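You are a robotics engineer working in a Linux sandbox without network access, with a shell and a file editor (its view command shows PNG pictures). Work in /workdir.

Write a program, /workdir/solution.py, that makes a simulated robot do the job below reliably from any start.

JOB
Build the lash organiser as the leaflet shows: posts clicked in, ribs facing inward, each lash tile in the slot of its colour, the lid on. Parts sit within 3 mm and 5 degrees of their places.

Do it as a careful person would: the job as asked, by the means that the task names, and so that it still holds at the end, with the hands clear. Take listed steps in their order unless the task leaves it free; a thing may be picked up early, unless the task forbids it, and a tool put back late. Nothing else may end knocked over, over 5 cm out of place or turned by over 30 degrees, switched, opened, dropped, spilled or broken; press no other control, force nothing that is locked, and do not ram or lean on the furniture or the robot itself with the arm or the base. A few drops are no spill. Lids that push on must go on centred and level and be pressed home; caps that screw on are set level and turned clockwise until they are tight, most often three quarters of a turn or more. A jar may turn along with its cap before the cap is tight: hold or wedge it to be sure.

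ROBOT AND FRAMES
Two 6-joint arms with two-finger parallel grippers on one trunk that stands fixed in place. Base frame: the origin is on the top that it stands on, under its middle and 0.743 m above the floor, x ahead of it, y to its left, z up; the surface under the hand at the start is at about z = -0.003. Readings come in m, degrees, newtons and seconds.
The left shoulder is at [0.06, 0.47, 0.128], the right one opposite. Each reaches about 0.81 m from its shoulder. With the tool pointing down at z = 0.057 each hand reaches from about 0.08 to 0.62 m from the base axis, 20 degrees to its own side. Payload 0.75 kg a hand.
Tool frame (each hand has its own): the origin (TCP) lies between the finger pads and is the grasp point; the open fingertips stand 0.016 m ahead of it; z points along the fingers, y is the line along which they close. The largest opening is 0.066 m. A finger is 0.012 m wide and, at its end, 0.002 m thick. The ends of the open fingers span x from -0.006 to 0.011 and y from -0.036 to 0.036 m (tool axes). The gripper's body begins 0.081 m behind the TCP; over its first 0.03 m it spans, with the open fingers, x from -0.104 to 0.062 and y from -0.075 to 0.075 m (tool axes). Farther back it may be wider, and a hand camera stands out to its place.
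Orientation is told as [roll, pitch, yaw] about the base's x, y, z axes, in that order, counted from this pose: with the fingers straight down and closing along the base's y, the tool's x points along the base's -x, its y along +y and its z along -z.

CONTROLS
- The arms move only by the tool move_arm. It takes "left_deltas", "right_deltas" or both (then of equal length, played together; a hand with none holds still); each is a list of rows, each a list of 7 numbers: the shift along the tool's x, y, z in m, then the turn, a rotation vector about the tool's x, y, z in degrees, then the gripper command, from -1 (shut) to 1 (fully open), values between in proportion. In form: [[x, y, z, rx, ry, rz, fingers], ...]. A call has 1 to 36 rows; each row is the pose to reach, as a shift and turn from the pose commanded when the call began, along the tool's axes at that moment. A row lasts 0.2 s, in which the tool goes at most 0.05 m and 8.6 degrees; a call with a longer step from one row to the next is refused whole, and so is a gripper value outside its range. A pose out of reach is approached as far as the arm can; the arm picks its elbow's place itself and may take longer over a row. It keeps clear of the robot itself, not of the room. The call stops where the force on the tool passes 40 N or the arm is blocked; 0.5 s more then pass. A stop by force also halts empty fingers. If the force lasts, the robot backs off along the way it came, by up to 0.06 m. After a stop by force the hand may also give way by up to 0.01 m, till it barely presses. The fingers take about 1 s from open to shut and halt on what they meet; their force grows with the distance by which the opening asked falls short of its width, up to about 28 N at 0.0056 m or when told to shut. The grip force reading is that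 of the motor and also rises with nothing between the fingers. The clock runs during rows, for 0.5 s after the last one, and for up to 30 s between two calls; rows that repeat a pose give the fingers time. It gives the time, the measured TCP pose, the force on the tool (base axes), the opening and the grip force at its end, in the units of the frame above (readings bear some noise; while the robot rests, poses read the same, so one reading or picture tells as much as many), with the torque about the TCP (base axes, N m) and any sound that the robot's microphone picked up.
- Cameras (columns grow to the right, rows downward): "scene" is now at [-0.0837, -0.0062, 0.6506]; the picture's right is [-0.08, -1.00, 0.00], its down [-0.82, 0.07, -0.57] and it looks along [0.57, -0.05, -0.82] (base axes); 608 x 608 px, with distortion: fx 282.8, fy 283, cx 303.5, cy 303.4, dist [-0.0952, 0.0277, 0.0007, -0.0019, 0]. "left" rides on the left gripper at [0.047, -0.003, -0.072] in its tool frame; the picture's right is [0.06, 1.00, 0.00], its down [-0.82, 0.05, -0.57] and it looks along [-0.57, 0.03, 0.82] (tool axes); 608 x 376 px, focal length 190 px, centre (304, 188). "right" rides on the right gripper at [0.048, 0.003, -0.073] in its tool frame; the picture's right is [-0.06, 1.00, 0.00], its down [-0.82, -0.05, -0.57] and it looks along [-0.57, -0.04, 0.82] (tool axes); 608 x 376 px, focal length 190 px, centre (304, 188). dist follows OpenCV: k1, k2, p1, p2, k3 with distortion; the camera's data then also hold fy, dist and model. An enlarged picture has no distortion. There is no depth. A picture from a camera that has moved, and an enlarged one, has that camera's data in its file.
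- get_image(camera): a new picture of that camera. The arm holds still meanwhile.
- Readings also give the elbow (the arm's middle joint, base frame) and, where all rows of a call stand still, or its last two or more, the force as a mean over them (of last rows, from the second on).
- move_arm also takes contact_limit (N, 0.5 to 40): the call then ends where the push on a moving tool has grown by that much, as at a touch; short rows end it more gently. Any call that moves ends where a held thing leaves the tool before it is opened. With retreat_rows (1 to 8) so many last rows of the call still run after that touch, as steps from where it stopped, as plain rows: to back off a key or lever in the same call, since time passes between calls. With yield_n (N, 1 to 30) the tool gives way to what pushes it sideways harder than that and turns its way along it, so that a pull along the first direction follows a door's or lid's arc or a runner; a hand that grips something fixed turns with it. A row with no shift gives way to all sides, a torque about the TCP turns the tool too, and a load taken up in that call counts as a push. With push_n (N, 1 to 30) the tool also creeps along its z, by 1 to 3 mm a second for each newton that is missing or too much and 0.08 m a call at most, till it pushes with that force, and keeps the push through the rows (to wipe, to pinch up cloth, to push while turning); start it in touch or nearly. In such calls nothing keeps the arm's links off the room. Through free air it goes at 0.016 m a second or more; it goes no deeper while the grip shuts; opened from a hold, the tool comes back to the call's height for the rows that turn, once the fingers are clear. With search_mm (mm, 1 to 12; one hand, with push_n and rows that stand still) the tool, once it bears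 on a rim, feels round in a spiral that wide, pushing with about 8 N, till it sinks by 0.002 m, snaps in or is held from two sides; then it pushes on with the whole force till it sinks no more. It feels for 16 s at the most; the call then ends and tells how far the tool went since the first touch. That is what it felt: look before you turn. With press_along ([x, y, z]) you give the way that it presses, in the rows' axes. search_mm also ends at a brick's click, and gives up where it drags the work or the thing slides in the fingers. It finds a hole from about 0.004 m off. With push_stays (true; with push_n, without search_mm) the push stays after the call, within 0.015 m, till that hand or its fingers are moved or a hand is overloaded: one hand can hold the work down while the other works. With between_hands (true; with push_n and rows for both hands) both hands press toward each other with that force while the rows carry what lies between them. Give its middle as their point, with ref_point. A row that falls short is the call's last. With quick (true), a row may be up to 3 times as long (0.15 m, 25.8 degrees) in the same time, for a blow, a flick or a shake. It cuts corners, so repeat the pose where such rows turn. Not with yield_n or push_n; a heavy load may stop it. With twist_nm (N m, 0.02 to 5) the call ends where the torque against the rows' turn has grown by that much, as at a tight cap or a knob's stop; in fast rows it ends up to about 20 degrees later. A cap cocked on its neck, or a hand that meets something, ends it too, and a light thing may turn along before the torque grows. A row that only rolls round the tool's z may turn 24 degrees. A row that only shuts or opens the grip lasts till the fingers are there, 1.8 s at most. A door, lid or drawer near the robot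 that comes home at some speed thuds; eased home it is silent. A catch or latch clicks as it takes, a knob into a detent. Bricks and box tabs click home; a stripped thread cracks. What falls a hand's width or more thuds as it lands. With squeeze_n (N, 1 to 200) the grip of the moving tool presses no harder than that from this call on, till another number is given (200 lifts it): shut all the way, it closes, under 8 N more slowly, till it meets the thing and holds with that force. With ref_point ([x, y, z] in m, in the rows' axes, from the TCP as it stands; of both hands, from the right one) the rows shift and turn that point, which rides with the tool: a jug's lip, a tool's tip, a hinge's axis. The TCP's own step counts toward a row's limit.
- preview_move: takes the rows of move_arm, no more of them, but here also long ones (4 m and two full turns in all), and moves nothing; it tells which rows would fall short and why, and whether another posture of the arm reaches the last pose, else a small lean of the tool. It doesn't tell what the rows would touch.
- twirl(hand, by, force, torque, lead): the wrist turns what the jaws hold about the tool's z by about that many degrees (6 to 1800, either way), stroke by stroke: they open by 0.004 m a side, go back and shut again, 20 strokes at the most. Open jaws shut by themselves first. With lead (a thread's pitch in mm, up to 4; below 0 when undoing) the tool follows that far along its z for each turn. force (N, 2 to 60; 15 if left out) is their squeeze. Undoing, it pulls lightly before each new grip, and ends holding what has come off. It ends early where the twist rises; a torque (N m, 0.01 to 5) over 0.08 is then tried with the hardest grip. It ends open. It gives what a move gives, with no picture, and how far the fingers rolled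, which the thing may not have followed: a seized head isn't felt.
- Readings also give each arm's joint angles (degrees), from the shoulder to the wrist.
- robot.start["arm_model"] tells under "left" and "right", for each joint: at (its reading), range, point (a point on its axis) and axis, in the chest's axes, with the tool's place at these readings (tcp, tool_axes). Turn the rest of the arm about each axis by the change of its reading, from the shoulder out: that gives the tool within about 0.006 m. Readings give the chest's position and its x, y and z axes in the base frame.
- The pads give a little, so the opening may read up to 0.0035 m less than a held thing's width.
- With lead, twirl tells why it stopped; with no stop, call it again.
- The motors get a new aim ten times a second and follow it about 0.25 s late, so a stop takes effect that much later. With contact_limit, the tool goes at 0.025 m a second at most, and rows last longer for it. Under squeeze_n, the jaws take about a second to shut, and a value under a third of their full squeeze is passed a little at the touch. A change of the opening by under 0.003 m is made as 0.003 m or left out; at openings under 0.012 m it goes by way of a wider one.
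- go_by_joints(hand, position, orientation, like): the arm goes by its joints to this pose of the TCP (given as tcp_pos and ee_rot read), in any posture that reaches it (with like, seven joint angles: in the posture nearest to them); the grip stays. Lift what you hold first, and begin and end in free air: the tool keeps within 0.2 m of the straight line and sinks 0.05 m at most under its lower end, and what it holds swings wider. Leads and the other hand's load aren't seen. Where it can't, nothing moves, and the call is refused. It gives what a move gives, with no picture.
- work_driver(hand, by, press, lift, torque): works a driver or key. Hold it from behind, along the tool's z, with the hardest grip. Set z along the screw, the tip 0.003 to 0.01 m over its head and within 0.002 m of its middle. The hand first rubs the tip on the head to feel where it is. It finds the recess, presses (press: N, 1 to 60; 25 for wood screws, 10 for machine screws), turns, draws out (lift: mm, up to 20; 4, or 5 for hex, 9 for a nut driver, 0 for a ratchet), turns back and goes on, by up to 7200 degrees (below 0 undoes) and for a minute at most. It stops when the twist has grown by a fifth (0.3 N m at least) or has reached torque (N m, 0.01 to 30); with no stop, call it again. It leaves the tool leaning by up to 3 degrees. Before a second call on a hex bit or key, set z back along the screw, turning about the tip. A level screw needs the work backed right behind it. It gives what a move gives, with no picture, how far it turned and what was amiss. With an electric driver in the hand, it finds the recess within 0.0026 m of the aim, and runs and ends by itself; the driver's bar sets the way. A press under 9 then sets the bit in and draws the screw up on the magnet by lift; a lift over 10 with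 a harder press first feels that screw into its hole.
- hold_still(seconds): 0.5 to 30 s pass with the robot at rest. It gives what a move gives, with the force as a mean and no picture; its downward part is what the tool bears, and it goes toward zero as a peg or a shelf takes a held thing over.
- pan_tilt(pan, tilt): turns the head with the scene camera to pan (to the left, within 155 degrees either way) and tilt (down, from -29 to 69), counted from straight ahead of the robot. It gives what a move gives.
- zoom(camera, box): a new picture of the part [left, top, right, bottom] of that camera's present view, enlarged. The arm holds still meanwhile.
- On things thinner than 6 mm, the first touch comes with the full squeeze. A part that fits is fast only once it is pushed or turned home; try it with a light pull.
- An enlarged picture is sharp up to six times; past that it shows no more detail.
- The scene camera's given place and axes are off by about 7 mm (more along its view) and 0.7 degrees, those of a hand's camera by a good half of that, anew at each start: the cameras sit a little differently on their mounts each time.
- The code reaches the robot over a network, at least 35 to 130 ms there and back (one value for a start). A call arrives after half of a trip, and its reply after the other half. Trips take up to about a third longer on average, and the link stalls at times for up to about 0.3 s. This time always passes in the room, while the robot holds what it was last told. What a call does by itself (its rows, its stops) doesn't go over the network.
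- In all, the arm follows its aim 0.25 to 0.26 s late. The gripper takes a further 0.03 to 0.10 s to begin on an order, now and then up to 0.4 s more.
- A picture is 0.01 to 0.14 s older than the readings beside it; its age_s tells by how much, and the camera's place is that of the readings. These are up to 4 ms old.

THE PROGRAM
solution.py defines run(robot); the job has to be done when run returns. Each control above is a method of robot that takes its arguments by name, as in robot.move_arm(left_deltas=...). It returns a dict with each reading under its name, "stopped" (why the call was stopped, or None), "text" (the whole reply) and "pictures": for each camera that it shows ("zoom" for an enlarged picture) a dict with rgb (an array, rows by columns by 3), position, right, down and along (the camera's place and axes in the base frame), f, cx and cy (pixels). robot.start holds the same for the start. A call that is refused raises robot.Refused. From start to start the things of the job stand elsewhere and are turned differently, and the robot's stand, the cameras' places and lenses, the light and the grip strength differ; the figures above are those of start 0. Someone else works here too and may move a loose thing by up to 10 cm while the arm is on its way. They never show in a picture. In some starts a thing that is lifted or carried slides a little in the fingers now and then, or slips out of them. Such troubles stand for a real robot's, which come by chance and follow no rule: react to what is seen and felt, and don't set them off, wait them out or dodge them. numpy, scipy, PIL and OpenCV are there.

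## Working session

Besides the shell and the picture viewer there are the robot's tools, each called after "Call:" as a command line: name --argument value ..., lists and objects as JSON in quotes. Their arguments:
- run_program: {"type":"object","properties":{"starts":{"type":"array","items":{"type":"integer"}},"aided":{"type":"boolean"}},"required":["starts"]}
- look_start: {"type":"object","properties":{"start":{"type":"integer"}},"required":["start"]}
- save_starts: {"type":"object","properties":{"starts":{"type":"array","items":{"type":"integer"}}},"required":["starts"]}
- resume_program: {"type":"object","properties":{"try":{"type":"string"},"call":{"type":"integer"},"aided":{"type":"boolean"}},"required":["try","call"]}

Start 0 reads:
time: 0.0
left_tcp_pos: [0.3154, 0.1614, 0.2694]
left_ee_rot: [1.0, 0.8, -0.2]
left_force: [-0.1, 0.3, 0.0]
left_torque: [0.01, 0.02, 0.0]
left_opening: 0.0661
left_grip_force: 0.0
left_joint angles: [50.4, 10.0, 0.0, 69.3, 0.0, 102.1, 50.2]
left_elbow: [0.1301, 0.385, 0.4132]
right_tcp_pos: [0.3351, -0.1044, 0.2097]
right_ee_rot: [-0.9, 0.9, 0.6]
right_force: [-0.8, 1.0, 0.4]
right_torque: [0.01, 0.03, 0.05]
right_opening: 0.0661
right_grip_force: 0.0
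right_joint angles: [52.9, 21.0, 0.0, 64.7, 0.2, 95.6, 52.3]
right_elbow: [0.1579, -0.3403, 0.3869]
chest position: [-0.0001, -0.0002, 0.128]
chest axes: [[1.0, 0.0001, 0.0], [-0.0001, 1.0, 0.0], [0.0, 0.0, 1.0]]
head pan, tilt: [-4.6, 55.2]
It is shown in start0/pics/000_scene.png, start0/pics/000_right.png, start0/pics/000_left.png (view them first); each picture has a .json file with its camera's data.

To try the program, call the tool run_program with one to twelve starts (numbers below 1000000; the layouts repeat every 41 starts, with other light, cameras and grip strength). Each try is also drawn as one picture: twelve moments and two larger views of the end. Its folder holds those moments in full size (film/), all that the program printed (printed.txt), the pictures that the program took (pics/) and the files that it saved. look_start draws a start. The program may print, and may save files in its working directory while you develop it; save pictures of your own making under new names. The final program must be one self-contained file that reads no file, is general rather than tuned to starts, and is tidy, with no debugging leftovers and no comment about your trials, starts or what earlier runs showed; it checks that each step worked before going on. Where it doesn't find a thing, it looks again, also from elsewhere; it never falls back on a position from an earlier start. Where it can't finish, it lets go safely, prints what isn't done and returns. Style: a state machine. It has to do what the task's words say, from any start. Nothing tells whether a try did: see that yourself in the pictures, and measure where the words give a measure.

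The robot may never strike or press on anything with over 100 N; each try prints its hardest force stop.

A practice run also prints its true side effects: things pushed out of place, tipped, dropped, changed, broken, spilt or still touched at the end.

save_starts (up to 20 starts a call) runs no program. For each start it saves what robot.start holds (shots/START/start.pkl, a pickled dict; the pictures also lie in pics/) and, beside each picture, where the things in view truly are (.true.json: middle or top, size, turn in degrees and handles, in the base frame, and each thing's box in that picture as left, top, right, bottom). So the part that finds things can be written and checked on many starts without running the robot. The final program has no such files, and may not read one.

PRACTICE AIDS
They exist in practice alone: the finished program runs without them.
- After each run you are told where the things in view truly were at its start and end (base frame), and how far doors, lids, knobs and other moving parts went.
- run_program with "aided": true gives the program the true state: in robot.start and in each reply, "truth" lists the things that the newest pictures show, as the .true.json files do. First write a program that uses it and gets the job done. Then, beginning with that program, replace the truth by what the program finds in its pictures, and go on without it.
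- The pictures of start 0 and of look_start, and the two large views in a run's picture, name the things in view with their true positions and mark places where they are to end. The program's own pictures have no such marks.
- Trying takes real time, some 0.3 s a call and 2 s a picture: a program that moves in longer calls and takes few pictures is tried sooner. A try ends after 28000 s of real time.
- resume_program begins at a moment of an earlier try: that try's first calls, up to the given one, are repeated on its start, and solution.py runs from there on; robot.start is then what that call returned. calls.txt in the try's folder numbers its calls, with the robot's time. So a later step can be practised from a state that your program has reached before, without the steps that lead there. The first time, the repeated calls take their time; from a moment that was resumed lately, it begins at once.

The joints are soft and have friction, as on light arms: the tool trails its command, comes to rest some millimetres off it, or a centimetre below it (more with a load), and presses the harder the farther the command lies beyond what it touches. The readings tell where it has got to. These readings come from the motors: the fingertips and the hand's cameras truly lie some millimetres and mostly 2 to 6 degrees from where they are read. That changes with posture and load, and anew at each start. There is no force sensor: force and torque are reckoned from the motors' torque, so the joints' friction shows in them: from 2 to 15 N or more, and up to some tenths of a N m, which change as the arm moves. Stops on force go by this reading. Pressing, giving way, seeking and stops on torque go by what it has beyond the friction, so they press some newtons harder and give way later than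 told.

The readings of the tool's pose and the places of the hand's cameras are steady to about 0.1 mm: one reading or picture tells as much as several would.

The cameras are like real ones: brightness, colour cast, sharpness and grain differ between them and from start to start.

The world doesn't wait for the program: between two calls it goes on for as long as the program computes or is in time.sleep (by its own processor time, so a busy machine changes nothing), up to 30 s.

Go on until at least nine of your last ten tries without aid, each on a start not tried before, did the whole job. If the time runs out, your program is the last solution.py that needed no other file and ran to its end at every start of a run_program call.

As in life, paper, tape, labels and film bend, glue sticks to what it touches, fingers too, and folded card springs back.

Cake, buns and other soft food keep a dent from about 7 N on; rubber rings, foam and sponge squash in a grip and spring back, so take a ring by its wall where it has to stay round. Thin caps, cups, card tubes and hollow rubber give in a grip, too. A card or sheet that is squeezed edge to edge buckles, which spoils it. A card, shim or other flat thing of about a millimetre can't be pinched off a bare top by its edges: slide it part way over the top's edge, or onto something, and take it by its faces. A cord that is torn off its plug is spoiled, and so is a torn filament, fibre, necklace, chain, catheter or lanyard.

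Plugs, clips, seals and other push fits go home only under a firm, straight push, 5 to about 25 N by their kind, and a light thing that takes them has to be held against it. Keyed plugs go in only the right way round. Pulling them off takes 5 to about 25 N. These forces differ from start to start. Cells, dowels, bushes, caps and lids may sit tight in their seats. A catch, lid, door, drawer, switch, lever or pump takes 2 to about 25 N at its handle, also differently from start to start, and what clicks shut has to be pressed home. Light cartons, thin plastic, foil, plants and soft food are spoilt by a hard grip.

```bash
cd /workdir; ls -laR . | head -50; cat start0/pics/*.json
```

```text
.:
total 16
drwxr-xr-x  4 agent agent 4096 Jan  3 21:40 .
drwxr-xr-x 22 root  root  4096 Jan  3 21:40 ..
drwxr-xr-x  2 agent agent 4096 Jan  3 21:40 pics
drwxr-xr-x  3 agent agent 4096 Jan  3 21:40 start0

./pics:
total 8
drwxr-xr-x 2 agent agent 4096 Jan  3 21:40 .
drwxr-xr-x 4 agent agent 4096 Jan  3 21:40 ..

./start0:
total 12
drwxr-xr-x 3 agent agent 4096 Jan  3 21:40 .
drwxr-xr-x 4 agent agent 4096 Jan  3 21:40 ..
drwxr-xr-x 2 agent agent 4096 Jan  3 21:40 pics

./start0/pics:
total 1232
drwxr-xr-x 2 agent agent   4096 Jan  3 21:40 .
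drwxr-xr-x 3 agent agent   4096 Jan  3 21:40 ..
-rw-r--r-- 1 agent agent    197 Jan  1  1970 000_left.json
-rw-r--r-- 1 agent agent 332125 Jan  1  1970 000_left.png
-rw-r--r-- 1 agent agent    199 Jan  1  1970 000_right.json
-rw-r--r-- 1 agent agent 364348 Jan  1  1970 000_right.png
-rw-r--r-- 1 agent agent    279 Jan  1  1970 000_scene.json
-rw-r--r-- 1 agent agent 540650 Jan  1  1970 000_scene.png
{"position": [0.2693, 0.1585, 0.3437], "right": [-0.0557, 0.9982, 0.0191], "down": [0.8255, 0.0353, 0.5634], "along": [0.5617, 0.0471, -0.826], "f": 190.1, "cx": 304.0, "cy": 188.0, "age_s": 0.103}{"position": [0.2893, -0.102, 0.2831], "right": [0.0503, 0.9986, -0.0171], "down": [0.8266, -0.032, 0.5619], "along": [0.5606, -0.0424, -0.8271], "f": 190.1, "cx": 304.0, "cy": 188.0, "age_s": 0.082}{"position": [-0.0837, -0.0062, 0.6506], "right": [-0.0803, -0.9968, 0.0], "down": [-0.8188, 0.066, -0.5703], "along": [0.5685, -0.0458, -0.8214], "f": 282.8, "cx": 303.5, "cy": 303.4, "fy": 283.0, "dist": [-0.0952, 0.0277, 0.0007, -0.0019, 0], "model": "radial", "age_s": 0.094}
```

View /workdir/start0/pics/000_scene.png

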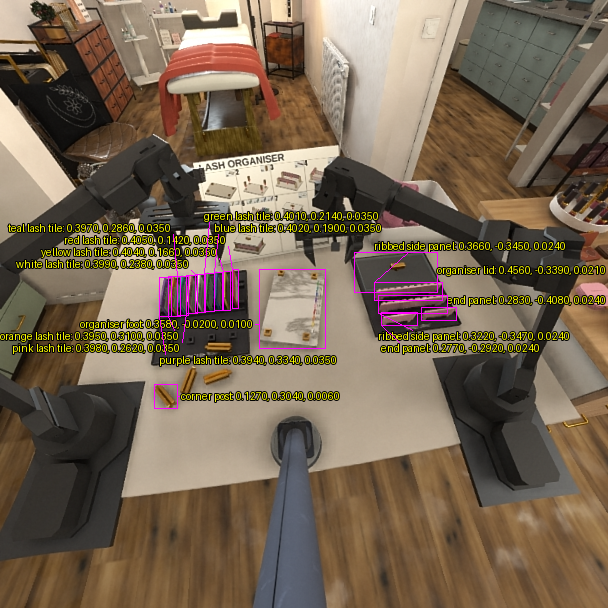

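View /workdir/start0/pics/000_right.png

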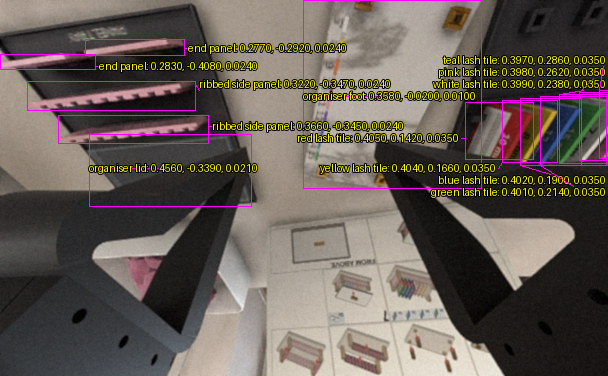

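View /workdir/start0/pics/000_left.png

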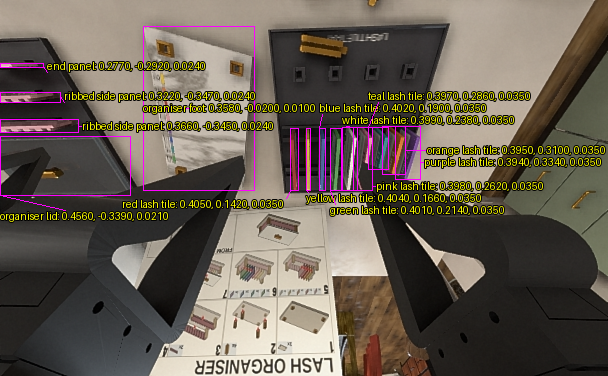

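Call:
save_starts --starts '[0,1,2,3,4,5,6,7,8,9,10,11,12,13,14,15,16,17,18,19]'

```text
shots/0: start.pkl, pics/000_scene.true.json, pics/000_right.true.json, pics/000_left.true.json
shots/1: start.pkl, pics/000_scene.true.json, pics/000_right.true.json, pics/000_left.true.json
shots/2: start.pkl, pics/000_scene.true.json, pics/000_right.true.json, pics/000_left.true.json
shots/3: start.pkl, pics/000_scene.true.json, pics/000_right.true.json, pics/000_left.true.json
shots/4: start.pkl, pics/000_scene.true.json, pics/000_right.true.json, pics/000_left.true.json
shots/5: start.pkl, pics/000_scene.true.json, pics/000_right.true.json, pics/000_left.true.json
shots/6: start.pkl, pics/000_scene.true.json, pics/000_right.true.json, pics/000_left.true.json
shots/7: start.pkl, pics/000_scene.true.json, pics/000_right.true.json, pics/000_left.true.json
shots/8: start.pkl, pics/000_scene.true.json, pics/000_right.true.json, pics/000_left.true.json
shots/9: start.pkl, pics/000_scene.true.json, pics/000_right.true.json, pics/000_left.true.json
shots/10: start.pkl, pics/000_scene.true.json, pics/000_right.true.json, pics/000_left.true.json
shots/11: start.pkl, pics/000_scene.true.json, pics/000_right.true.json, pics/000_left.true.json
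shots/12: start.pkl, pics/000_scene.true.json, pics/000_right.true.json, pics/000_left.true.json
shots/13: start.pkl, pics/000_scene.true.json, pics/000_right.true.json, pics/000_left.true.json
shots/14: start.pkl, pics/000_scene.true.json, pics/000_right.true.json, pics/000_left.true.json
shots/15: start.pkl, pics/000_scene.true.json, pics/000_right.true.json, pics/000_left.true.json
shots/16: start.pkl, pics/000_scene.true.json, pics/000_right.true.json, pics/000_left.true.json
shots/17: start.pkl, pics/000_scene.true.json, pics/000_right.true.json, pics/000_left.true.json
shots/18: start.pkl, pics/000_scene.true.json, pics/000_right.true.json, pics/000_left.true.json
shots/19: start.pkl, pics/000_scene.true.json, pics/000_right.true.json, pics/000_left.true.json
```

```bash
cd /workdir; ls -R shots/0; cat shots/0/pics/000_scene.true.json; nproc; free -g; python3 -c "import cv2, scipy, numpy, sys; print(cv2.__version__, scipy.__version__, numpy.__version__, sys.version)"; pip list 2>/dev/null
```

```text
shots/0:
pics
start.pkl

shots/0/pics:
000_left.json
000_left.png
000_left.true.json
000_right.json
000_right.png
000_right.true.json
000_scene.json
000_scene.png
000_scene.true.json
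{"time_s": 0.0, "things": [{"name": "organiser foot", "centre": [0.358, -0.02, 0.01], "size": [0.244, 0.15, 0.026], "yaw": -12.0, "tilt": 0, "foot_top_z": [-0.003, 0.023], "box": [259, 269, 325, 348]}, {"name": "ribbed side panel", "centre": [0.366, -0.345, 0.024], "size": [0.195, 0.009, 0.042], "yaw": -87.0, "tilt": 0, "foot_top_z": [0.003, 0.045], "box": [374, 282, 442, 300]}, {"name": "end panel", "centre": [0.283, -0.408, 0.024], "size": [0.091, 0.004, 0.042], "yaw": -87.0, "tilt": 0, "foot_top_z": [0.003, 0.045], "box": [421, 307, 456, 320]}, {"name": "ribbed side panel", "centre": [0.322, -0.347, 0.024], "size": [0.195, 0.009, 0.042], "yaw": -87.0, "tilt": 0, "foot_top_z": [0.003, 0.045], "box": [378, 295, 447, 313]}, {"name": "end panel", "centre": [0.277, -0.292, 0.024], "size": [0.091, 0.004, 0.042], "yaw": -87.0, "tilt": 0, "foot_top_z": [0.003, 0.045], "box": [381, 312, 417, 325]}, {"name": "white lash tile", "centre": [0.399, 0.238, 0.035], "size": [0.094, 0.005, 0.064], "yaw": 3.0, "tilt": 0, "foot_top_z": [0.003, 0.067], "box": [195, 274, 205, 312]}, {"name": "yellow lash tile", "centre": [0.404, 0.166, 0.035], "size": [0.094, 0.005, 0.064], "yaw": 3.0, "tilt": 0, "foot_top_z": [0.003, 0.067], "box": [223, 271, 230, 310]}, {"name": "orange lash tile", "centre": [0.395, 0.31, 0.035], "size": [0.094, 0.005, 0.064], "yaw": 3.0, "tilt": 0, "foot_top_z": [0.003, 0.067], "box": [168, 276, 180, 316]}, {"name": "red lash tile", "centre": [0.405, 0.142, 0.035], "size": [0.094, 0.005, 0.064], "yaw": 3.0, "tilt": 0, "foot_top_z": [0.003, 0.067], "box": [232, 269, 238, 308]}, {"name": "pink lash tile", "centre": [0.398, 0.262, 0.035], "size": [0.094, 0.005, 0.064], "yaw": 3.0, "tilt": 0, "foot_top_z": [0.003, 0.067], "box": [186, 275, 197, 313]}, {"name": "purple lash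 tile", "centre": [0.394, 0.334, 0.035], "size": [0.094, 0.005, 0.064], "yaw": 3.0, "tilt": 0, "foot_top_z": [0.003, 0.067], "box": [159, 277, 171, 316]}, {"name": "blue lash tile", "centre": [0.402, 0.19, 0.035], "size": [0.094, 0.005, 0.064], "yaw": 3.0, "tilt": 0, "foot_top_z": [0.003, 0.067], "box": [214, 272, 222, 310]}, {"name": "teal lash tile", "centre": [0.397, 0.286, 0.035], "size": [0.094, 0.005, 0.064], "yaw": 3.0, "tilt": 0, "foot_top_z": [0.003, 0.067], "box": [177, 276, 188, 315]}, {"name": "green lash tile", "centre": [0.401, 0.214, 0.035], "size": [0.094, 0.005, 0.064], "yaw": 3.0, "tilt": 0, "foot_top_z": [0.003, 0.067], "box": [204, 273, 214, 311]}, {"name": "organiser lid", "centre": [0.456, -0.339, 0.021], "size": [0.23, 0.126, 0.036], "yaw": -87.0, "tilt": 0, "foot_top_z": [0.003, 0.039], "box": [354, 252, 437, 292]}, {"name": "corner post", "centre": [0.127, 0.304, 0.006], "size": [0.018, 0.018, 0.067], "yaw": 44.0, "tilt": 90, "foot_top_z": [-0.003, 0.015], "box": [154, 384, 177, 408]}]}2
               total        used        free      shared  buff/cache   available
Mem:               3           0           3           0           0           3
Swap:              0           0           0
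4.12.0 1.16.1 2.3.5 3.13.15 (main, Aug  5 2026, 12:25:43) [GCC 15.3.0]
```

```bash
cd /workdir; python3 -c "
import pickle,json
d=pickle.load(open('shots/0/start.pkl','rb'))
for k,v in d.items():
    if k=='pictures':
        for c,p in v.items(): print(c,{a:(b.shape if a=='rgb' else b) for a,b in p.items()})
    else: print(k,':',v)
for s in range(20):
    print('---',s)
    seen={}
    for c in ['scene','left','right']:
        t=json.load(open(f'shots/{s}/pics/000_{c}.true.json'))
        for th in t['things']:
            seen[(th['name'],tuple(th['centre']))]=th
    tiles=[th for th in seen.values() if 'tile' in th['name']]
    tiles.sort(key=lambda t:t['centre'][1])
    print(' tiles',[t['name'].split()[0] for t in tiles],tiles[0]['centre'],tiles[-1]['centre'],tiles[0]['size'],[t['yaw'] for t in tiles])
    for th in seen.values():
        if 'tile' not in th['name']: print(' ',{k:v for k,v in th.items() if k!='box'}.values())
"

```

```text
stopped : None
text : time: 0.0
left_tcp_pos: [0.3154, 0.1614, 0.2694]
left_ee_rot: [1.0, 0.8, -0.2]
left_force: [-0.1, 0.3, 0.0]
left_torque: [0.01, 0.02, 0.0]
left_opening: 0.0661
left_grip_force: 0.0
left_joint angles: [50.4, 10.0, 0.0, 69.3, 0.0, 102.1, 50.2]
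left_elbow: [0.1301, 0.385, 0.4132]
right_tcp_pos: [0.3351, -0.1044, 0.2097]
right_ee_rot: [-0.9, 0.9, 0.6]
right_force: [-0.8, 1.0, 0.4]
right_torque: [0.01, 0.03, 0.05]
right_opening: 0.0661
right_grip_force: 0.0
right_joint angles: [52.9, 21.0, 0.0, 64.7, 0.2, 95.6, 52.3]
right_elbow: [0.1579, -0.3403, 0.3869]
chest position: [-0.0001, -0.0002, 0.128]
chest axes: [[1.0, 0.0001, 0.0], [-0.0001, 1.0, 0.0], [0.0, 0.0, 1.0]]
head pan, tilt: [-4.6, 55.2]
time : 0.0
left_tcp_pos : [0.3154, 0.1614, 0.2694]
left_ee_rot : [1.0, 0.8, -0.2]
left_force : [-0.1, 0.3, 0.0]
left_torque : [0.01, 0.02, 0.0]
left_opening : 0.0661
left_grip_force : 0.0
left_joint angles : [50.4, 10.0, 0.0, 69.3, 0.0, 102.1, 50.2]
left_elbow : [0.1301, 0.385, 0.4132]
right_tcp_pos : [0.3351, -0.1044, 0.2097]
right_ee_rot : [-0.9, 0.9, 0.6]
right_force : [-0.8, 1.0, 0.4]
right_torque : [0.01, 0.03, 0.05]
right_opening : 0.0661
right_grip_force : 0.0
right_joint angles : [52.9, 21.0, 0.0, 64.7, 0.2, 95.6, 52.3]
right_elbow : [0.1579, -0.3403, 0.3869]
chest position : [-0.0001, -0.0002, 0.128]
chest axes : [[1.0, 0.0001, 0.0], [-0.0001, 1.0, 0.0], [0.0, 0.0, 1.0]]
head pan, tilt : [-4.6, 55.2]
scene {'position': array([-0.0837, -0.0062,  0.6506]), 'right': array([-0.0803, -0.9968,  0.    ]), 'down': array([-0.8188,  0.066 , -0.5703]), 'along': array([ 0.5685, -0.0458, -0.8214]), 'f': 282.8, 'cx': 303.5, 'cy': 303.4, 'fy': 283.0, 'dist': array([-0.0952,  0.0277,  0.0007, -0.0019,  0.    ]), 'model': 'radial', 'age_s': 0.094, 'rgb': (608, 608, 3)}
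right {'position': array([ 0.2893, -0.102 ,  0.2831]), 'right': array([ 0.0503,  0.9986, -0.0171]), 'down': array([ 0.8266, -0.032 ,  0.5619]), 'along': array([ 0.5606, -0.0424, -0.8271]), 'f': 190.1, 'cx': 304.0, 'cy': 188.0, 'age_s': 0.082, 'rgb': (376, 608, 3)}
left {'position': array([0.2693, 0.1585, 0.3437]), 'right': array([-0.0557,  0.9982,  0.0191]), 'down': array([0.8255, 0.0353, 0.5634]), 'along': array([ 0.5617,  0.0471, -0.826 ]), 'f': 190.1, 'cx': 304.0, 'cy': 188.0, 'age_s': 0.103, 'rgb': (376, 608, 3)}
arm_model : {'left': {'at': [50.41, 9.97, 0.0, 69.27, 0.01, 102.11, 50.16], 'range': [[-175.0, 175.0], [-104.0, 70.0], [0.0, 0.0], [2.0, 178.0], [-175.0, 175.0], [-105.0, 126.0], [-175.0, 175.0]], 'point': [[0.06, 0.47, -0.048], [0.06, 0.47, 0.0], [0.06, 0.47, 0.0], [0.1305, 0.3848, 0.2852], [0.2557, 0.2334, 0.3225], [0.3183, 0.1577, 0.3412], [0.3167, 0.1596, 0.2365]], 'axis': [[0.0, 0.0, -1.0], [0.7706, 0.6373, 0.0], [0.0, 0.0, 0.0], [0.7706, 0.6373, 0.0], [-0.6261, 0.7571, -0.1867], [0.7706, 0.6373, -0.0002], [0.0151, -0.018, 0.9997]], 'slides': [False, False, False, False, False, False, False], 'tcp': [0.3154, 0.1613, 0.1415], 'tool_axes': [[-0.9999, 0.0034, 0.0144], [0.0037, 0.9998, 0.0179], [-0.0143, 0.018, -0.9997]]}, 'right': {'at': [52.95, 21.0, 0.0, 64.71, 0.2, 95.63, 52.35], 'range': [[-175.0, 175.0], [-104.0, 70.0], [0.0, 0.0], [2.0, 178.0], [-175.0, 175.0], [-105.0, 126.0], [-175.0, 175.0]], 'point': [[0.06, -0.47, -0.048], [0.06, -0.47, 0.0], [0.06, -0.47, 0.0], [0.1583, -0.3398, 0.2588], [0.2784, -0.1807, 0.2738], [0.3385, -0.1011, 0.2812], [0.3368, -0.1028, 0.1765]], 'axis': [[0.0, 0.0, 1.0], [-0.7981, 0.6025, 0.0], [0.0, 0.0, 0.0], [-0.7981, 0.6025, 0.0], [0.6008, 0.7959, 0.0749], [-0.7983, 0.6023, 0.0035], [-0.0168, -0.0165, -0.9997]], 'slides':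 [False, False, False, False, False, False, False], 'tcp': [0.3352, -0.1044, 0.0816], 'tool_axes': [[-0.9998, -0.0099, 0.0162], [-0.0101, 0.9998, -0.0163], [-0.016, -0.0165, -0.9997]]}}
--- 0
 tiles ['red', 'yellow', 'blue', 'green', 'white', 'pink', 'teal', 'orange', 'purple'] [0.405, 0.142, 0.035] [0.394, 0.334, 0.035] [0.094, 0.005, 0.064] [3.0, 3.0, 3.0, 3.0, 3.0, 3.0, 3.0, 3.0, 3.0]
  dict_values(['organiser foot', [0.358, -0.02, 0.01], [0.244, 0.15, 0.026], -12.0, 0, [-0.003, 0.023]])
  dict_values(['ribbed side panel', [0.366, -0.345, 0.024], [0.195, 0.009, 0.042], -87.0, 0, [0.003, 0.045]])
  dict_values(['end panel', [0.283, -0.408, 0.024], [0.091, 0.004, 0.042], -87.0, 0, [0.003, 0.045]])
  dict_values(['ribbed side panel', [0.322, -0.347, 0.024], [0.195, 0.009, 0.042], -87.0, 0, [0.003, 0.045]])
  dict_values(['end panel', [0.277, -0.292, 0.024], [0.091, 0.004, 0.042], -87.0, 0, [0.003, 0.045]])
  dict_values(['organiser lid', [0.456, -0.339, 0.021], [0.23, 0.126, 0.036], -87.0, 0, [0.003, 0.039]])
  dict_values(['corner post', [0.127, 0.304, 0.006], [0.018, 0.018, 0.067], 44.0, 90, [-0.003, 0.015]])
--- 1
 tiles ['red', 'yellow', 'blue', 'green', 'white', 'pink', 'teal', 'orange', 'purple'] [0.397, 0.183, 0.038] [0.394, 0.375, 0.038] [0.094, 0.005, 0.064] [1.0, 1.0, 1.0, 1.0, 1.0, 1.0, 1.0, 1.0, 1.0]
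  dict_values(['organiser foot', [0.305, -0.01, 0.013], [0.244, 0.15, 0.026], 117.0, 0, [0.0, 0.026]])
  dict_values(['ribbed side panel', [0.333, -0.322, 0.027], [0.195, 0.009, 0.042], -87.0, 0, [0.006, 0.048]])
  dict_values(['end panel', [0.25, -0.384, 0.027], [0.091, 0.004, 0.042], -87.0, 0, [0.006, 0.048]])
  dict_values(['ribbed side panel', [0.289, -0.324, 0.027], [0.195, 0.009, 0.042], -87.0, 0, [0.006, 0.048]])
  dict_values(['end panel', [0.245, -0.268, 0.027], [0.091, 0.004, 0.042], -87.0, 0, [0.006, 0.048]])
  dict_values(['organiser lid', [0.423, -0.318, 0.024], [0.23, 0.126, 0.036], -87.0, 0, [0.006, 0.042]])
  dict_values(['corner post', [0.197, 0.233, 0.009], [0.018, 0.018, 0.067], -97.0, 90, [0.0, 0.018]])
--- 2
 tiles ['red', 'yellow', 'blue', 'green', 'white', 'pink', 'teal', 'orange', 'purple'] [0.381, 0.218, 0.037] [0.373, 0.41, 0.037] [0.094, 0.005, 0.064] [3.0, 3.0, 3.0, 3.0, 3.0, 3.0, 3.0, 3.0, 3.0]
  dict_values(['organiser foot', [0.307, 0.017, 0.012], [0.244, 0.15, 0.026], -98.0, 0, [-0.001, 0.025]])
  dict_values(['ribbed side panel', [0.339, -0.308, 0.026], [0.195, 0.009, 0.042], -88.0, 0, [0.005, 0.047]])
  dict_values(['end panel', [0.255, -0.369, 0.026], [0.091, 0.004, 0.042], -88.0, 0, [0.005, 0.047]])
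  dict_values(['ribbed side panel', [0.295, -0.31, 0.026], [0.195, 0.009, 0.042], -88.0, 0, [0.005, 0.047]])
  dict_values(['end panel', [0.251, -0.253, 0.026], [0.091, 0.004, 0.042], -88.0, 0, [0.005, 0.047]])
  dict_values(['organiser lid', [0.429, -0.305, 0.023], [0.23, 0.126, 0.036], -88.0, 0, [0.005, 0.041]])
  dict_values(['corner post', [0.216, 0.368, 0.014], [0.018, 0.018, 0.067], -20.0, 90, [0.005, 0.023]])
--- 3
 tiles ['red', 'yellow', 'blue', 'green', 'white', 'pink', 'teal', 'orange', 'purple'] [0.363, 0.149, 0.03] [0.341, 0.34, 0.03] [0.094, 0.005, 0.064] [7.0, 7.0, 7.0, 7.0, 7.0, 7.0, 7.0, 7.0, 7.0]
  dict_values(['organiser foot', [0.275, -0.064, 0.005], [0.244, 0.15, 0.026], -27.0, 0, [-0.008, 0.018]])
  dict_values(['ribbed side panel', [0.351, -0.354, 0.019], [0.195, 0.009, 0.042], -87.0, 0, [-0.002, 0.04]])
  dict_values(['end panel', [0.268, -0.417, 0.019], [0.091, 0.004, 0.042], -87.0, 0, [-0.002, 0.04]])
  dict_values(['ribbed side panel', [0.307, -0.356, 0.019], [0.195, 0.009, 0.042], -87.0, 0, [-0.002, 0.04]])
  dict_values(['end panel', [0.261, -0.301, 0.019], [0.091, 0.004, 0.042], -87.0, 0, [-0.002, 0.04]])
  dict_values(['organiser lid', [0.44, -0.349, 0.016], [0.23, 0.126, 0.036], -87.0, 0, [-0.002, 0.034]])
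  dict_values(['corner post', [0.082, 0.127, 0.001], [0.018, 0.018, 0.067], -68.0, 90, [-0.008, 0.01]])
--- 4
 tiles ['red', 'yellow', 'blue', 'green', 'white', 'pink', 'teal', 'orange', 'purple'] [0.386, 0.176, 0.035] [0.379, 0.368, 0.035] [0.094, 0.005, 0.064] [2.0, 2.0, 2.0, 2.0, 2.0, 2.0, 2.0, 2.0, 2.0]
  dict_values(['organiser foot', [0.374, -0.02, 0.01], [0.244, 0.15, 0.026], 95.0, 0, [-0.003, 0.023]])
  dict_values(['ribbed side panel', [0.333, -0.35, 0.024], [0.195, 0.009, 0.042], -88.0, 0, [0.003, 0.045]])
  dict_values(['end panel', [0.248, -0.411, 0.024], [0.091, 0.004, 0.042], -88.0, 0, [0.003, 0.045]])
  dict_values(['ribbed side panel', [0.289, -0.351, 0.024], [0.195, 0.009, 0.042], -88.0, 0, [0.003, 0.045]])
  dict_values(['end panel', [0.245, -0.295, 0.024], [0.091, 0.004, 0.042], -88.0, 0, [0.003, 0.045]])
  dict_values(['organiser lid', [0.423, -0.348, 0.021], [0.23, 0.126, 0.036], -88.0, 0, [0.003, 0.039]])
  dict_values(['corner post', [0.223, 0.223, 0.012], [0.018, 0.018, 0.067], -28.0, 90, [0.003, 0.021]])
--- 5
 tiles ['red', 'yellow', 'blue', 'green', 'white', 'pink', 'teal', 'orange', 'purple'] [0.392, 0.131, 0.029] [0.397, 0.323, 0.029] [0.094, 0.005, 0.064] [-2.0, -2.0, -2.0, -2.0, -2.0, -2.0, -2.0, -2.0, -2.0]
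  dict_values(['organiser foot', [0.316, -0.078, 0.004], [0.244, 0.15, 0.026], 17.0, 0, [-0.009, 0.017]])
  dict_values(['ribbed side panel', [0.308, -0.368, 0.018], [0.195, 0.009, 0.042], -95.0, 0, [-0.003, 0.039]])
  dict_values(['end panel', [0.217, -0.417, 0.018], [0.091, 0.004, 0.042], -95.0, 0, [-0.003, 0.039]])
  dict_values(['ribbed side panel', [0.264, -0.363, 0.018], [0.195, 0.009, 0.042], -95.0, 0, [-0.003, 0.039]])
  dict_values(['end panel', [0.228, -0.302, 0.018], [0.091, 0.004, 0.042], -95.0, 0, [-0.003, 0.039]])
  dict_values(['organiser lid', [0.398, -0.376, 0.015], [0.23, 0.126, 0.036], -95.0, 0, [-0.003, 0.033]])
  dict_values(['corner post', [0.088, 0.125, 0.0], [0.018, 0.018, 0.067], -74.0, 90, [-0.009, 0.009]])
--- 6
 tiles ['red', 'yellow', 'blue', 'green', 'white', 'pink', 'teal', 'orange', 'purple'] [0.367, 0.141, 0.036] [0.369, 0.333, 0.036] [0.094, 0.005, 0.064] [-1.0, -1.0, -1.0, -1.0, -1.0, -1.0, -1.0, -1.0, -1.0]
  dict_values(['organiser foot', [0.276, -0.064, 0.011], [0.244, 0.15, 0.026], 166.0, 0, [-0.002, 0.024]])
  dict_values(['ribbed side panel', [0.302, -0.353, 0.025], [0.195, 0.009, 0.042], -91.0, 0, [0.004, 0.046]])
  dict_values(['end panel', [0.215, -0.409, 0.025], [0.091, 0.004, 0.042], -91.0, 0, [0.004, 0.046]])
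  dict_values(['ribbed side panel', [0.258, -0.352, 0.025], [0.195, 0.009, 0.042], -91.0, 0, [0.004, 0.046]])
  dict_values(['end panel', [0.217, -0.293, 0.025], [0.091, 0.004, 0.042], -91.0, 0, [0.004, 0.046]])
  dict_values(['organiser lid', [0.392, -0.354, 0.022], [0.23, 0.126, 0.036], -91.0, 0, [0.004, 0.04]])
  dict_values(['corner post', [0.153, 0.125, 0.007], [0.018, 0.018, 0.067], 72.0, 90, [-0.002, 0.016]])
--- 7
 tiles ['red', 'yellow', 'blue', 'green', 'white', 'pink', 'teal', 'orange', 'purple'] [0.408, 0.147, 0.03] [0.427, 0.338, 0.03] [0.094, 0.005, 0.064] [-6.0, -6.0, -6.0, -6.0, -6.0, -6.0, -6.0, -6.0, -6.0]
  dict_values(['organiser foot', [0.278, -0.049, 0.005], [0.244, 0.15, 0.026], 73.0, 0, [-0.008, 0.018]])
  dict_values(['ribbed side panel', [0.294, -0.328, 0.019], [0.195, 0.009, 0.042], -96.0, 0, [-0.002, 0.04]])
  dict_values(['end panel', [0.203, -0.378, 0.019], [0.091, 0.004, 0.042], -96.0, 0, [-0.002, 0.04]])
  dict_values(['ribbed side panel', [0.251, -0.324, 0.019], [0.195, 0.009, 0.042], -96.0, 0, [-0.002, 0.04]])
  dict_values(['end panel', [0.214, -0.262, 0.019], [0.091, 0.004, 0.042], -96.0, 0, [-0.002, 0.04]])
  dict_values(['organiser lid', [0.384, -0.337, 0.016], [0.23, 0.126, 0.036], -96.0, 0, [-0.002, 0.034]])
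  dict_values(['corner post', [0.108, 0.273, 0.001], [0.018, 0.018, 0.067], 155.0, 90, [-0.008, 0.01]])
--- 8
 tiles ['red', 'yellow', 'blue', 'green', 'white', 'pink', 'teal', 'orange', 'purple'] [0.415, 0.1, 0.036] [0.422, 0.292, 0.036] [0.094, 0.005, 0.064] [-2.0, -2.0, -2.0, -2.0, -2.0, -2.0, -2.0, -2.0, -2.0]
  dict_values(['organiser foot', [0.346, -0.084, 0.011], [0.244, 0.15, 0.026], -54.0, 0, [-0.002, 0.024]])
  dict_values(['ribbed side panel', [0.332, -0.381, 0.025], [0.195, 0.009, 0.042], -92.0, 0, [0.004, 0.046]])
  dict_values(['end panel', [0.244, -0.436, 0.025], [0.091, 0.004, 0.042], -92.0, 0, [0.004, 0.046]])
  dict_values(['ribbed side panel', [0.288, -0.38, 0.025], [0.195, 0.009, 0.042], -92.0, 0, [0.004, 0.046]])
  dict_values(['end panel', [0.248, -0.32, 0.025], [0.091, 0.004, 0.042], -92.0, 0, [0.004, 0.046]])
  dict_values(['organiser lid', [0.422, -0.384, 0.022], [0.23, 0.126, 0.036], -92.0, 0, [0.004, 0.04]])
  dict_values(['corner post', [0.136, 0.104, 0.007], [0.018, 0.018, 0.067], 106.0, 90, [-0.002, 0.016]])
--- 9
 tiles ['red', 'yellow', 'blue', 'green', 'white', 'pink', 'teal', 'orange', 'purple'] [0.422, 0.139, 0.031] [0.43, 0.331, 0.031] [0.094, 0.005, 0.064] [-2.0, -2.0, -2.0, -2.0, -2.0, -2.0, -2.0, -2.0, -2.0]
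  dict_values(['organiser foot', [0.329, -0.031, 0.006], [0.244, 0.15, 0.026], 26.0, 0, [-0.007, 0.019]])
  dict_values(['ribbed side panel', [0.336, -0.342, 0.02], [0.195, 0.009, 0.042], -92.0, 0, [-0.001, 0.041]])
  dict_values(['end panel', [0.248, -0.397, 0.02], [0.091, 0.004, 0.042], -92.0, 0, [-0.001, 0.041]])
  dict_values(['ribbed side panel', [0.292, -0.34, 0.02], [0.195, 0.009, 0.042], -92.0, 0, [-0.001, 0.041]])
  dict_values(['end panel', [0.252, -0.281, 0.02], [0.091, 0.004, 0.042], -92.0, 0, [-0.001, 0.041]])
  dict_values(['organiser lid', [0.426, -0.346, 0.017], [0.23, 0.126, 0.036], -92.0, 0, [-0.001, 0.035]])
  dict_values(['corner post', [0.19, 0.206, 0.002], [0.018, 0.018, 0.067], -178.0, 90, [-0.007, 0.011]])
--- 10
 tiles ['red', 'yellow', 'blue', 'green', 'white', 'pink', 'teal', 'orange', 'purple'] [0.38, 0.201, 0.028] [0.375, 0.393, 0.028] [0.094, 0.005, 0.064] [1.0, 1.0, 1.0, 1.0, 1.0, 1.0, 1.0, 1.0, 1.0]
  dict_values(['organiser foot', [0.273, -0.047, 0.003], [0.244, 0.15, 0.026], -3.0, 0, [-0.01, 0.016]])
  dict_values(['ribbed side panel', [0.328, -0.292, 0.017], [0.195, 0.009, 0.042], -90.0, 0, [-0.004, 0.038]])
  dict_values(['end panel', [0.242, -0.35, 0.017], [0.091, 0.004, 0.042], -90.0, 0, [-0.004, 0.038]])
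  dict_values(['ribbed side panel', [0.284, -0.292, 0.017], [0.195, 0.009, 0.042], -90.0, 0, [-0.004, 0.038]])
  dict_values(['end panel', [0.242, -0.234, 0.017], [0.091, 0.004, 0.042], -90.0, 0, [-0.004, 0.038]])
  dict_values(['organiser lid', [0.418, -0.293, 0.014], [0.23, 0.126, 0.036], -90.0, 0, [-0.004, 0.032]])
  dict_values(['corner post', [0.211, 0.274, 0.005], [0.018, 0.018, 0.067], 36.0, 90, [-0.004, 0.014]])
--- 11
 tiles ['red', 'yellow', 'blue', 'green', 'white', 'pink', 'teal', 'orange', 'purple'] [0.387, 0.159, 0.031] [0.373, 0.351, 0.031] [0.094, 0.005, 0.064] [4.0, 4.0, 4.0, 4.0, 4.0, 4.0, 4.0, 4.0, 4.0]
  dict_values(['organiser foot', [0.347, -0.038, 0.006], [0.244, 0.15, 0.026], -74.0, 0, [-0.007, 0.019]])
  dict_values(['ribbed side panel', [0.352, -0.331, 0.02], [0.195, 0.009, 0.042], -89.0, 0, [-0.001, 0.041]])
  dict_values(['end panel', [0.266, -0.391, 0.02], [0.091, 0.004, 0.042], -89.0, 0, [-0.001, 0.041]])
  dict_values(['ribbed side panel', [0.308, -0.332, 0.02], [0.195, 0.009, 0.042], -89.0, 0, [-0.001, 0.041]])
  dict_values(['end panel', [0.264, -0.275, 0.02], [0.091, 0.004, 0.042], -89.0, 0, [-0.001, 0.041]])
  dict_values(['organiser lid', [0.441, -0.33, 0.017], [0.23, 0.126, 0.036], -89.0, 0, [-0.001, 0.035]])
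  dict_values(['corner post', [0.182, 0.38, 0.002], [0.018, 0.018, 0.067], 15.0, 90, [-0.007, 0.011]])
--- 12
 tiles ['red', 'yellow', 'blue', 'green', 'white', 'pink', 'teal', 'orange', 'purple'] [0.399, 0.161, 0.031] [0.393, 0.352, 0.031] [0.094, 0.005, 0.064] [2.0, 2.0, 2.0, 2.0, 2.0, 2.0, 2.0, 2.0, 2.0]
  dict_values(['organiser foot', [0.336, -0.035, 0.006], [0.244, 0.15, 0.026], -99.0, 0, [-0.007, 0.019]])
  dict_values(['ribbed side panel', [0.348, -0.356, 0.02], [0.195, 0.009, 0.042], -91.0, 0, [-0.001, 0.041]])
  dict_values(['end panel', [0.261, -0.412, 0.02], [0.091, 0.004, 0.042], -91.0, 0, [-0.001, 0.041]])
  dict_values(['ribbed side panel', [0.304, -0.355, 0.02], [0.195, 0.009, 0.042], -91.0, 0, [-0.001, 0.041]])
  dict_values(['end panel', [0.262, -0.296, 0.02], [0.091, 0.004, 0.042], -91.0, 0, [-0.001, 0.041]])
  dict_values(['organiser lid', [0.438, -0.357, 0.017], [0.23, 0.126, 0.036], -91.0, 0, [-0.001, 0.035]])
  dict_values(['corner post', [0.279, 0.149, 0.008], [0.018, 0.018, 0.067], -12.0, 90, [-0.001, 0.017]])
--- 13
 tiles ['red', 'yellow', 'blue', 'green', 'white', 'pink', 'teal', 'orange', 'purple'] [0.434, 0.084, 0.031] [0.451, 0.275, 0.031] [0.094, 0.005, 0.064] [-5.0, -5.0, -5.0, -5.0, -5.0, -5.0, -5.0, -5.0, -5.0]
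  dict_values(['organiser foot', [0.319, -0.106, 0.006], [0.244, 0.15, 0.026], 24.0, 0, [-0.007, 0.019]])
  dict_values(['ribbed side panel', [0.326, -0.394, 0.02], [0.195, 0.009, 0.042], -95.0, 0, [-0.001, 0.041]])
  dict_values(['end panel', [0.235, -0.444, 0.02], [0.091, 0.004, 0.042], -95.0, 0, [-0.001, 0.041]])
  dict_values(['ribbed side panel', [0.282, -0.39, 0.02], [0.195, 0.009, 0.042], -95.0, 0, [-0.001, 0.041]])
  dict_values(['end panel', [0.245, -0.329, 0.02], [0.091, 0.004, 0.042], -95.0, 0, [-0.001, 0.041]])
  dict_values(['organiser lid', [0.416, -0.402, 0.017], [0.23, 0.126, 0.036], -95.0, 0, [-0.001, 0.035]])
  dict_values(['corner post', [0.294, 0.243, 0.008], [0.018, 0.018, 0.067], 14.0, 90, [-0.001, 0.017]])
--- 14
 tiles ['red', 'yellow', 'blue', 'green', 'white', 'pink', 'teal', 'orange', 'purple'] [0.35, 0.208, 0.029] [0.34, 0.4, 0.029] [0.094, 0.005, 0.064] [3.0, 3.0, 3.0, 3.0, 3.0, 3.0, 3.0, 3.0, 3.0]
  dict_values(['organiser foot', [0.295, 0.008, 0.004], [0.244, 0.15, 0.026], 14.0, 0, [-0.009, 0.017]])
  dict_values(['ribbed side panel', [0.308, -0.297, 0.018], [0.195, 0.009, 0.042], -88.0, 0, [-0.003, 0.039]])
  dict_values(['end panel', [0.224, -0.358, 0.018], [0.091, 0.004, 0.042], -88.0, 0, [-0.003, 0.039]])
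  dict_values(['ribbed side panel', [0.264, -0.299, 0.018], [0.195, 0.009, 0.042], -88.0, 0, [-0.003, 0.039]])
  dict_values(['end panel', [0.219, -0.243, 0.018], [0.091, 0.004, 0.042], -88.0, 0, [-0.003, 0.039]])
  dict_values(['organiser lid', [0.398, -0.293, 0.015], [0.23, 0.126, 0.036], -88.0, 0, [-0.003, 0.033]])
  dict_values(['corner post', [0.004, 0.21, 0.0], [0.018, 0.018, 0.067], -111.0, 90, [-0.009, 0.009]])
--- 15
 tiles ['red', 'yellow', 'blue', 'green', 'white', 'pink', 'teal', 'orange', 'purple'] [0.358, 0.152, 0.031] [0.343, 0.343, 0.031] [0.094, 0.005, 0.064] [5.0, 5.0, 5.0, 5.0, 5.0, 5.0, 5.0, 5.0, 5.0]
  dict_values(['organiser foot', [0.295, -0.04, 0.006], [0.244, 0.15, 0.026], 156.0, 0, [-0.007, 0.019]])
  dict_values(['ribbed side panel', [0.33, -0.325, 0.02], [0.195, 0.009, 0.042], -86.0, 0, [-0.001, 0.041]])
  dict_values(['end panel', [0.248, -0.389, 0.02], [0.091, 0.004, 0.042], -86.0, 0, [-0.001, 0.041]])
  dict_values(['ribbed side panel', [0.286, -0.329, 0.02], [0.195, 0.009, 0.042], -86.0, 0, [-0.001, 0.041]])
  dict_values(['end panel', [0.24, -0.274, 0.02], [0.091, 0.004, 0.042], -86.0, 0, [-0.001, 0.041]])
  dict_values(['organiser lid', [0.419, -0.319, 0.017], [0.23, 0.126, 0.036], -86.0, 0, [-0.001, 0.035]])
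  dict_values(['corner post', [0.189, 0.191, 0.008], [0.018, 0.018, 0.067], 30.0, 90, [-0.001, 0.017]])
--- 16
 tiles ['red', 'yellow', 'blue', 'green', 'white', 'pink', 'teal', 'orange', 'purple'] [0.373, 0.193, 0.031] [0.371, 0.385, 0.031] [0.094, 0.005, 0.064] [1.0, 1.0, 1.0, 1.0, 1.0, 1.0, 1.0, 1.0, 1.0]
  dict_values(['organiser foot', [0.274, 0.001, 0.006], [0.244, 0.15, 0.026], -104.0, 0, [-0.007, 0.019]])
  dict_values(['ribbed side panel', [0.31, -0.291, 0.02], [0.195, 0.009, 0.042], -89.0, 0, [-0.001, 0.041]])
  dict_values(['end panel', [0.224, -0.35, 0.02], [0.091, 0.004, 0.042], -89.0, 0, [-0.001, 0.041]])
  dict_values(['ribbed side panel', [0.266, -0.292, 0.02], [0.195, 0.009, 0.042], -89.0, 0, [-0.001, 0.041]])
  dict_values(['end panel', [0.223, -0.234, 0.02], [0.091, 0.004, 0.042], -89.0, 0, [-0.001, 0.041]])
  dict_values(['organiser lid', [0.4, -0.291, 0.017], [0.23, 0.126, 0.036], -89.0, 0, [-0.001, 0.035]])
  dict_values(['corner post', [0.07, 0.247, 0.002], [0.018, 0.018, 0.067], 118.0, 90, [-0.007, 0.011]])
--- 17
 tiles ['red', 'yellow', 'blue', 'green', 'white', 'pink', 'teal', 'orange', 'purple'] [0.419, 0.122, 0.038] [0.442, 0.313, 0.038] [0.094, 0.005, 0.064] [-7.0, -7.0, -7.0, -7.0, -7.0, -7.0, -7.0, -7.0, -7.0]
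  dict_values(['organiser foot', [0.346, -0.068, 0.013], [0.244, 0.15, 0.026], 9.0, 0, [0.0, 0.026]])
  dict_values(['ribbed side panel', [0.316, -0.393, 0.027], [0.195, 0.009, 0.042], -94.0, 0, [0.006, 0.048]])
  dict_values(['end panel', [0.226, -0.444, 0.027], [0.091, 0.004, 0.042], -94.0, 0, [0.006, 0.048]])
  dict_values(['ribbed side panel', [0.272, -0.389, 0.027], [0.195, 0.009, 0.042], -94.0, 0, [0.006, 0.048]])
  dict_values(['end panel', [0.234, -0.328, 0.027], [0.091, 0.004, 0.042], -94.0, 0, [0.006, 0.048]])
  dict_values(['organiser lid', [0.405, -0.399, 0.024], [0.23, 0.126, 0.036], -94.0, 0, [0.006, 0.042]])
  dict_values(['corner post', [0.198, 0.165, 0.009], [0.018, 0.018, 0.067], 48.0, 90, [0.0, 0.018]])
--- 18
 tiles ['red', 'yellow', 'blue', 'green', 'white', 'pink', 'teal', 'orange', 'purple'] [0.4, 0.156, 0.031] [0.393, 0.348, 0.031] [0.094, 0.005, 0.064] [2.0, 2.0, 2.0, 2.0, 2.0, 2.0, 2.0, 2.0, 2.0]
  dict_values(['organiser foot', [0.344, -0.039, 0.006], [0.244, 0.15, 0.026], 167.0, 0, [-0.007, 0.019]])
  dict_values(['ribbed side panel', [0.352, -0.343, 0.02], [0.195, 0.009, 0.042], -88.0, 0, [-0.001, 0.041]])
  dict_values(['end panel', [0.268, -0.404, 0.02], [0.091, 0.004, 0.042], -88.0, 0, [-0.001, 0.041]])
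  dict_values(['ribbed side panel', [0.308, -0.345, 0.02], [0.195, 0.009, 0.042], -88.0, 0, [-0.001, 0.041]])
  dict_values(['end panel', [0.264, -0.288, 0.02], [0.091, 0.004, 0.042], -88.0, 0, [-0.001, 0.041]])
  dict_values(['organiser lid', [0.442, -0.34, 0.017], [0.23, 0.126, 0.036], -88.0, 0, [-0.001, 0.035]])
  dict_values(['corner post', [0.222, 0.258, 0.033], [0.018, 0.018, 0.067], 45.0, 0, [-0.001, 0.066]])
--- 19
 tiles ['red', 'yellow', 'blue', 'green', 'white', 'pink', 'teal', 'orange', 'purple'] [0.412, 0.187, 0.03] [0.399, 0.379, 0.03] [0.094, 0.005, 0.064] [4.0, 4.0, 4.0, 4.0, 4.0, 4.0, 4.0, 4.0, 4.0]
  dict_values(['organiser foot', [0.326, 0.014, 0.005], [0.244, 0.15, 0.026], -169.0, 0, [-0.008, 0.018]])
  dict_values(['ribbed side panel', [0.378, -0.3, 0.019], [0.195, 0.009, 0.042], -86.0, 0, [-0.002, 0.04]])
  dict_values(['end panel', [0.296, -0.364, 0.019], [0.091, 0.004, 0.042], -86.0, 0, [-0.002, 0.04]])
  dict_values(['ribbed side panel', [0.334, -0.303, 0.019], [0.195, 0.009, 0.042], -86.0, 0, [-0.002, 0.04]])
  dict_values(['end panel', [0.288, -0.248, 0.019], [0.091, 0.004, 0.042], -86.0, 0, [-0.002, 0.04]])
  dict_values(['organiser lid', [0.468, -0.294, 0.016], [0.23, 0.126, 0.036], -86.0, 0, [-0.002, 0.034]])
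  dict_values(['corner post', [0.203, 0.386, 0.001], [0.018, 0.018, 0.067], -10.0, 90, [-0.008, 0.01]])
```

```bash
cd /workdir; mkdir -p v; python3 -c "
import cv2, numpy as np
for k in range(2):
    ims=[]
    for s in range(k*10,k*10+10):
        im=cv2.imread(f'shots/{s}/pics/000_scene.png')[120:520,40:560]
        cv2.putText(im,str(s),(5,25),0,0.9,(0,255,255),2)
        ims.append(im)
    ims+= [ims[0]*0]*2
    cv2.imwrite(f'v/m{k}.jpg',np.vstack([np.hstack(ims[i*3:i*3+3]) for i in range(4)]))
"
cat > solution.py <<'E'
import numpy as np
def run(robot):
    print([a for a in dir(robot) if not a.startswith('_')])
    print(robot.start.get('truth'))
    r=robot.go_by_joints(hand='left',position=[0.25,0.5,0.3],orientation=[0,0,0])
    print(r['text'])
    r=robot.go_by_joints(hand='right',position=[0.25,-0.55,0.3],orientation=[0,0,0])
    print(r['text'])
    r=robot.get_image(camera='scene')
    print(r['text'], r.keys())
    for box in ([185,135,345,265],[190,140,270,210],[260,140,345,210],[190,195,270,265],[260,195,345,265],[245,260,340,355],[145,260,255,370],[145,330,245,420],[345,240,465,345],[150,375,190,415],[290,270,335,350]):
        r=robot.zoom(camera='scene',box=box)
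        print(r['text'],{k:(v if k!='rgb' else v.shape) for k,v in r['pictures']['zoom'].items()})
E
```

```text
(no output)
```

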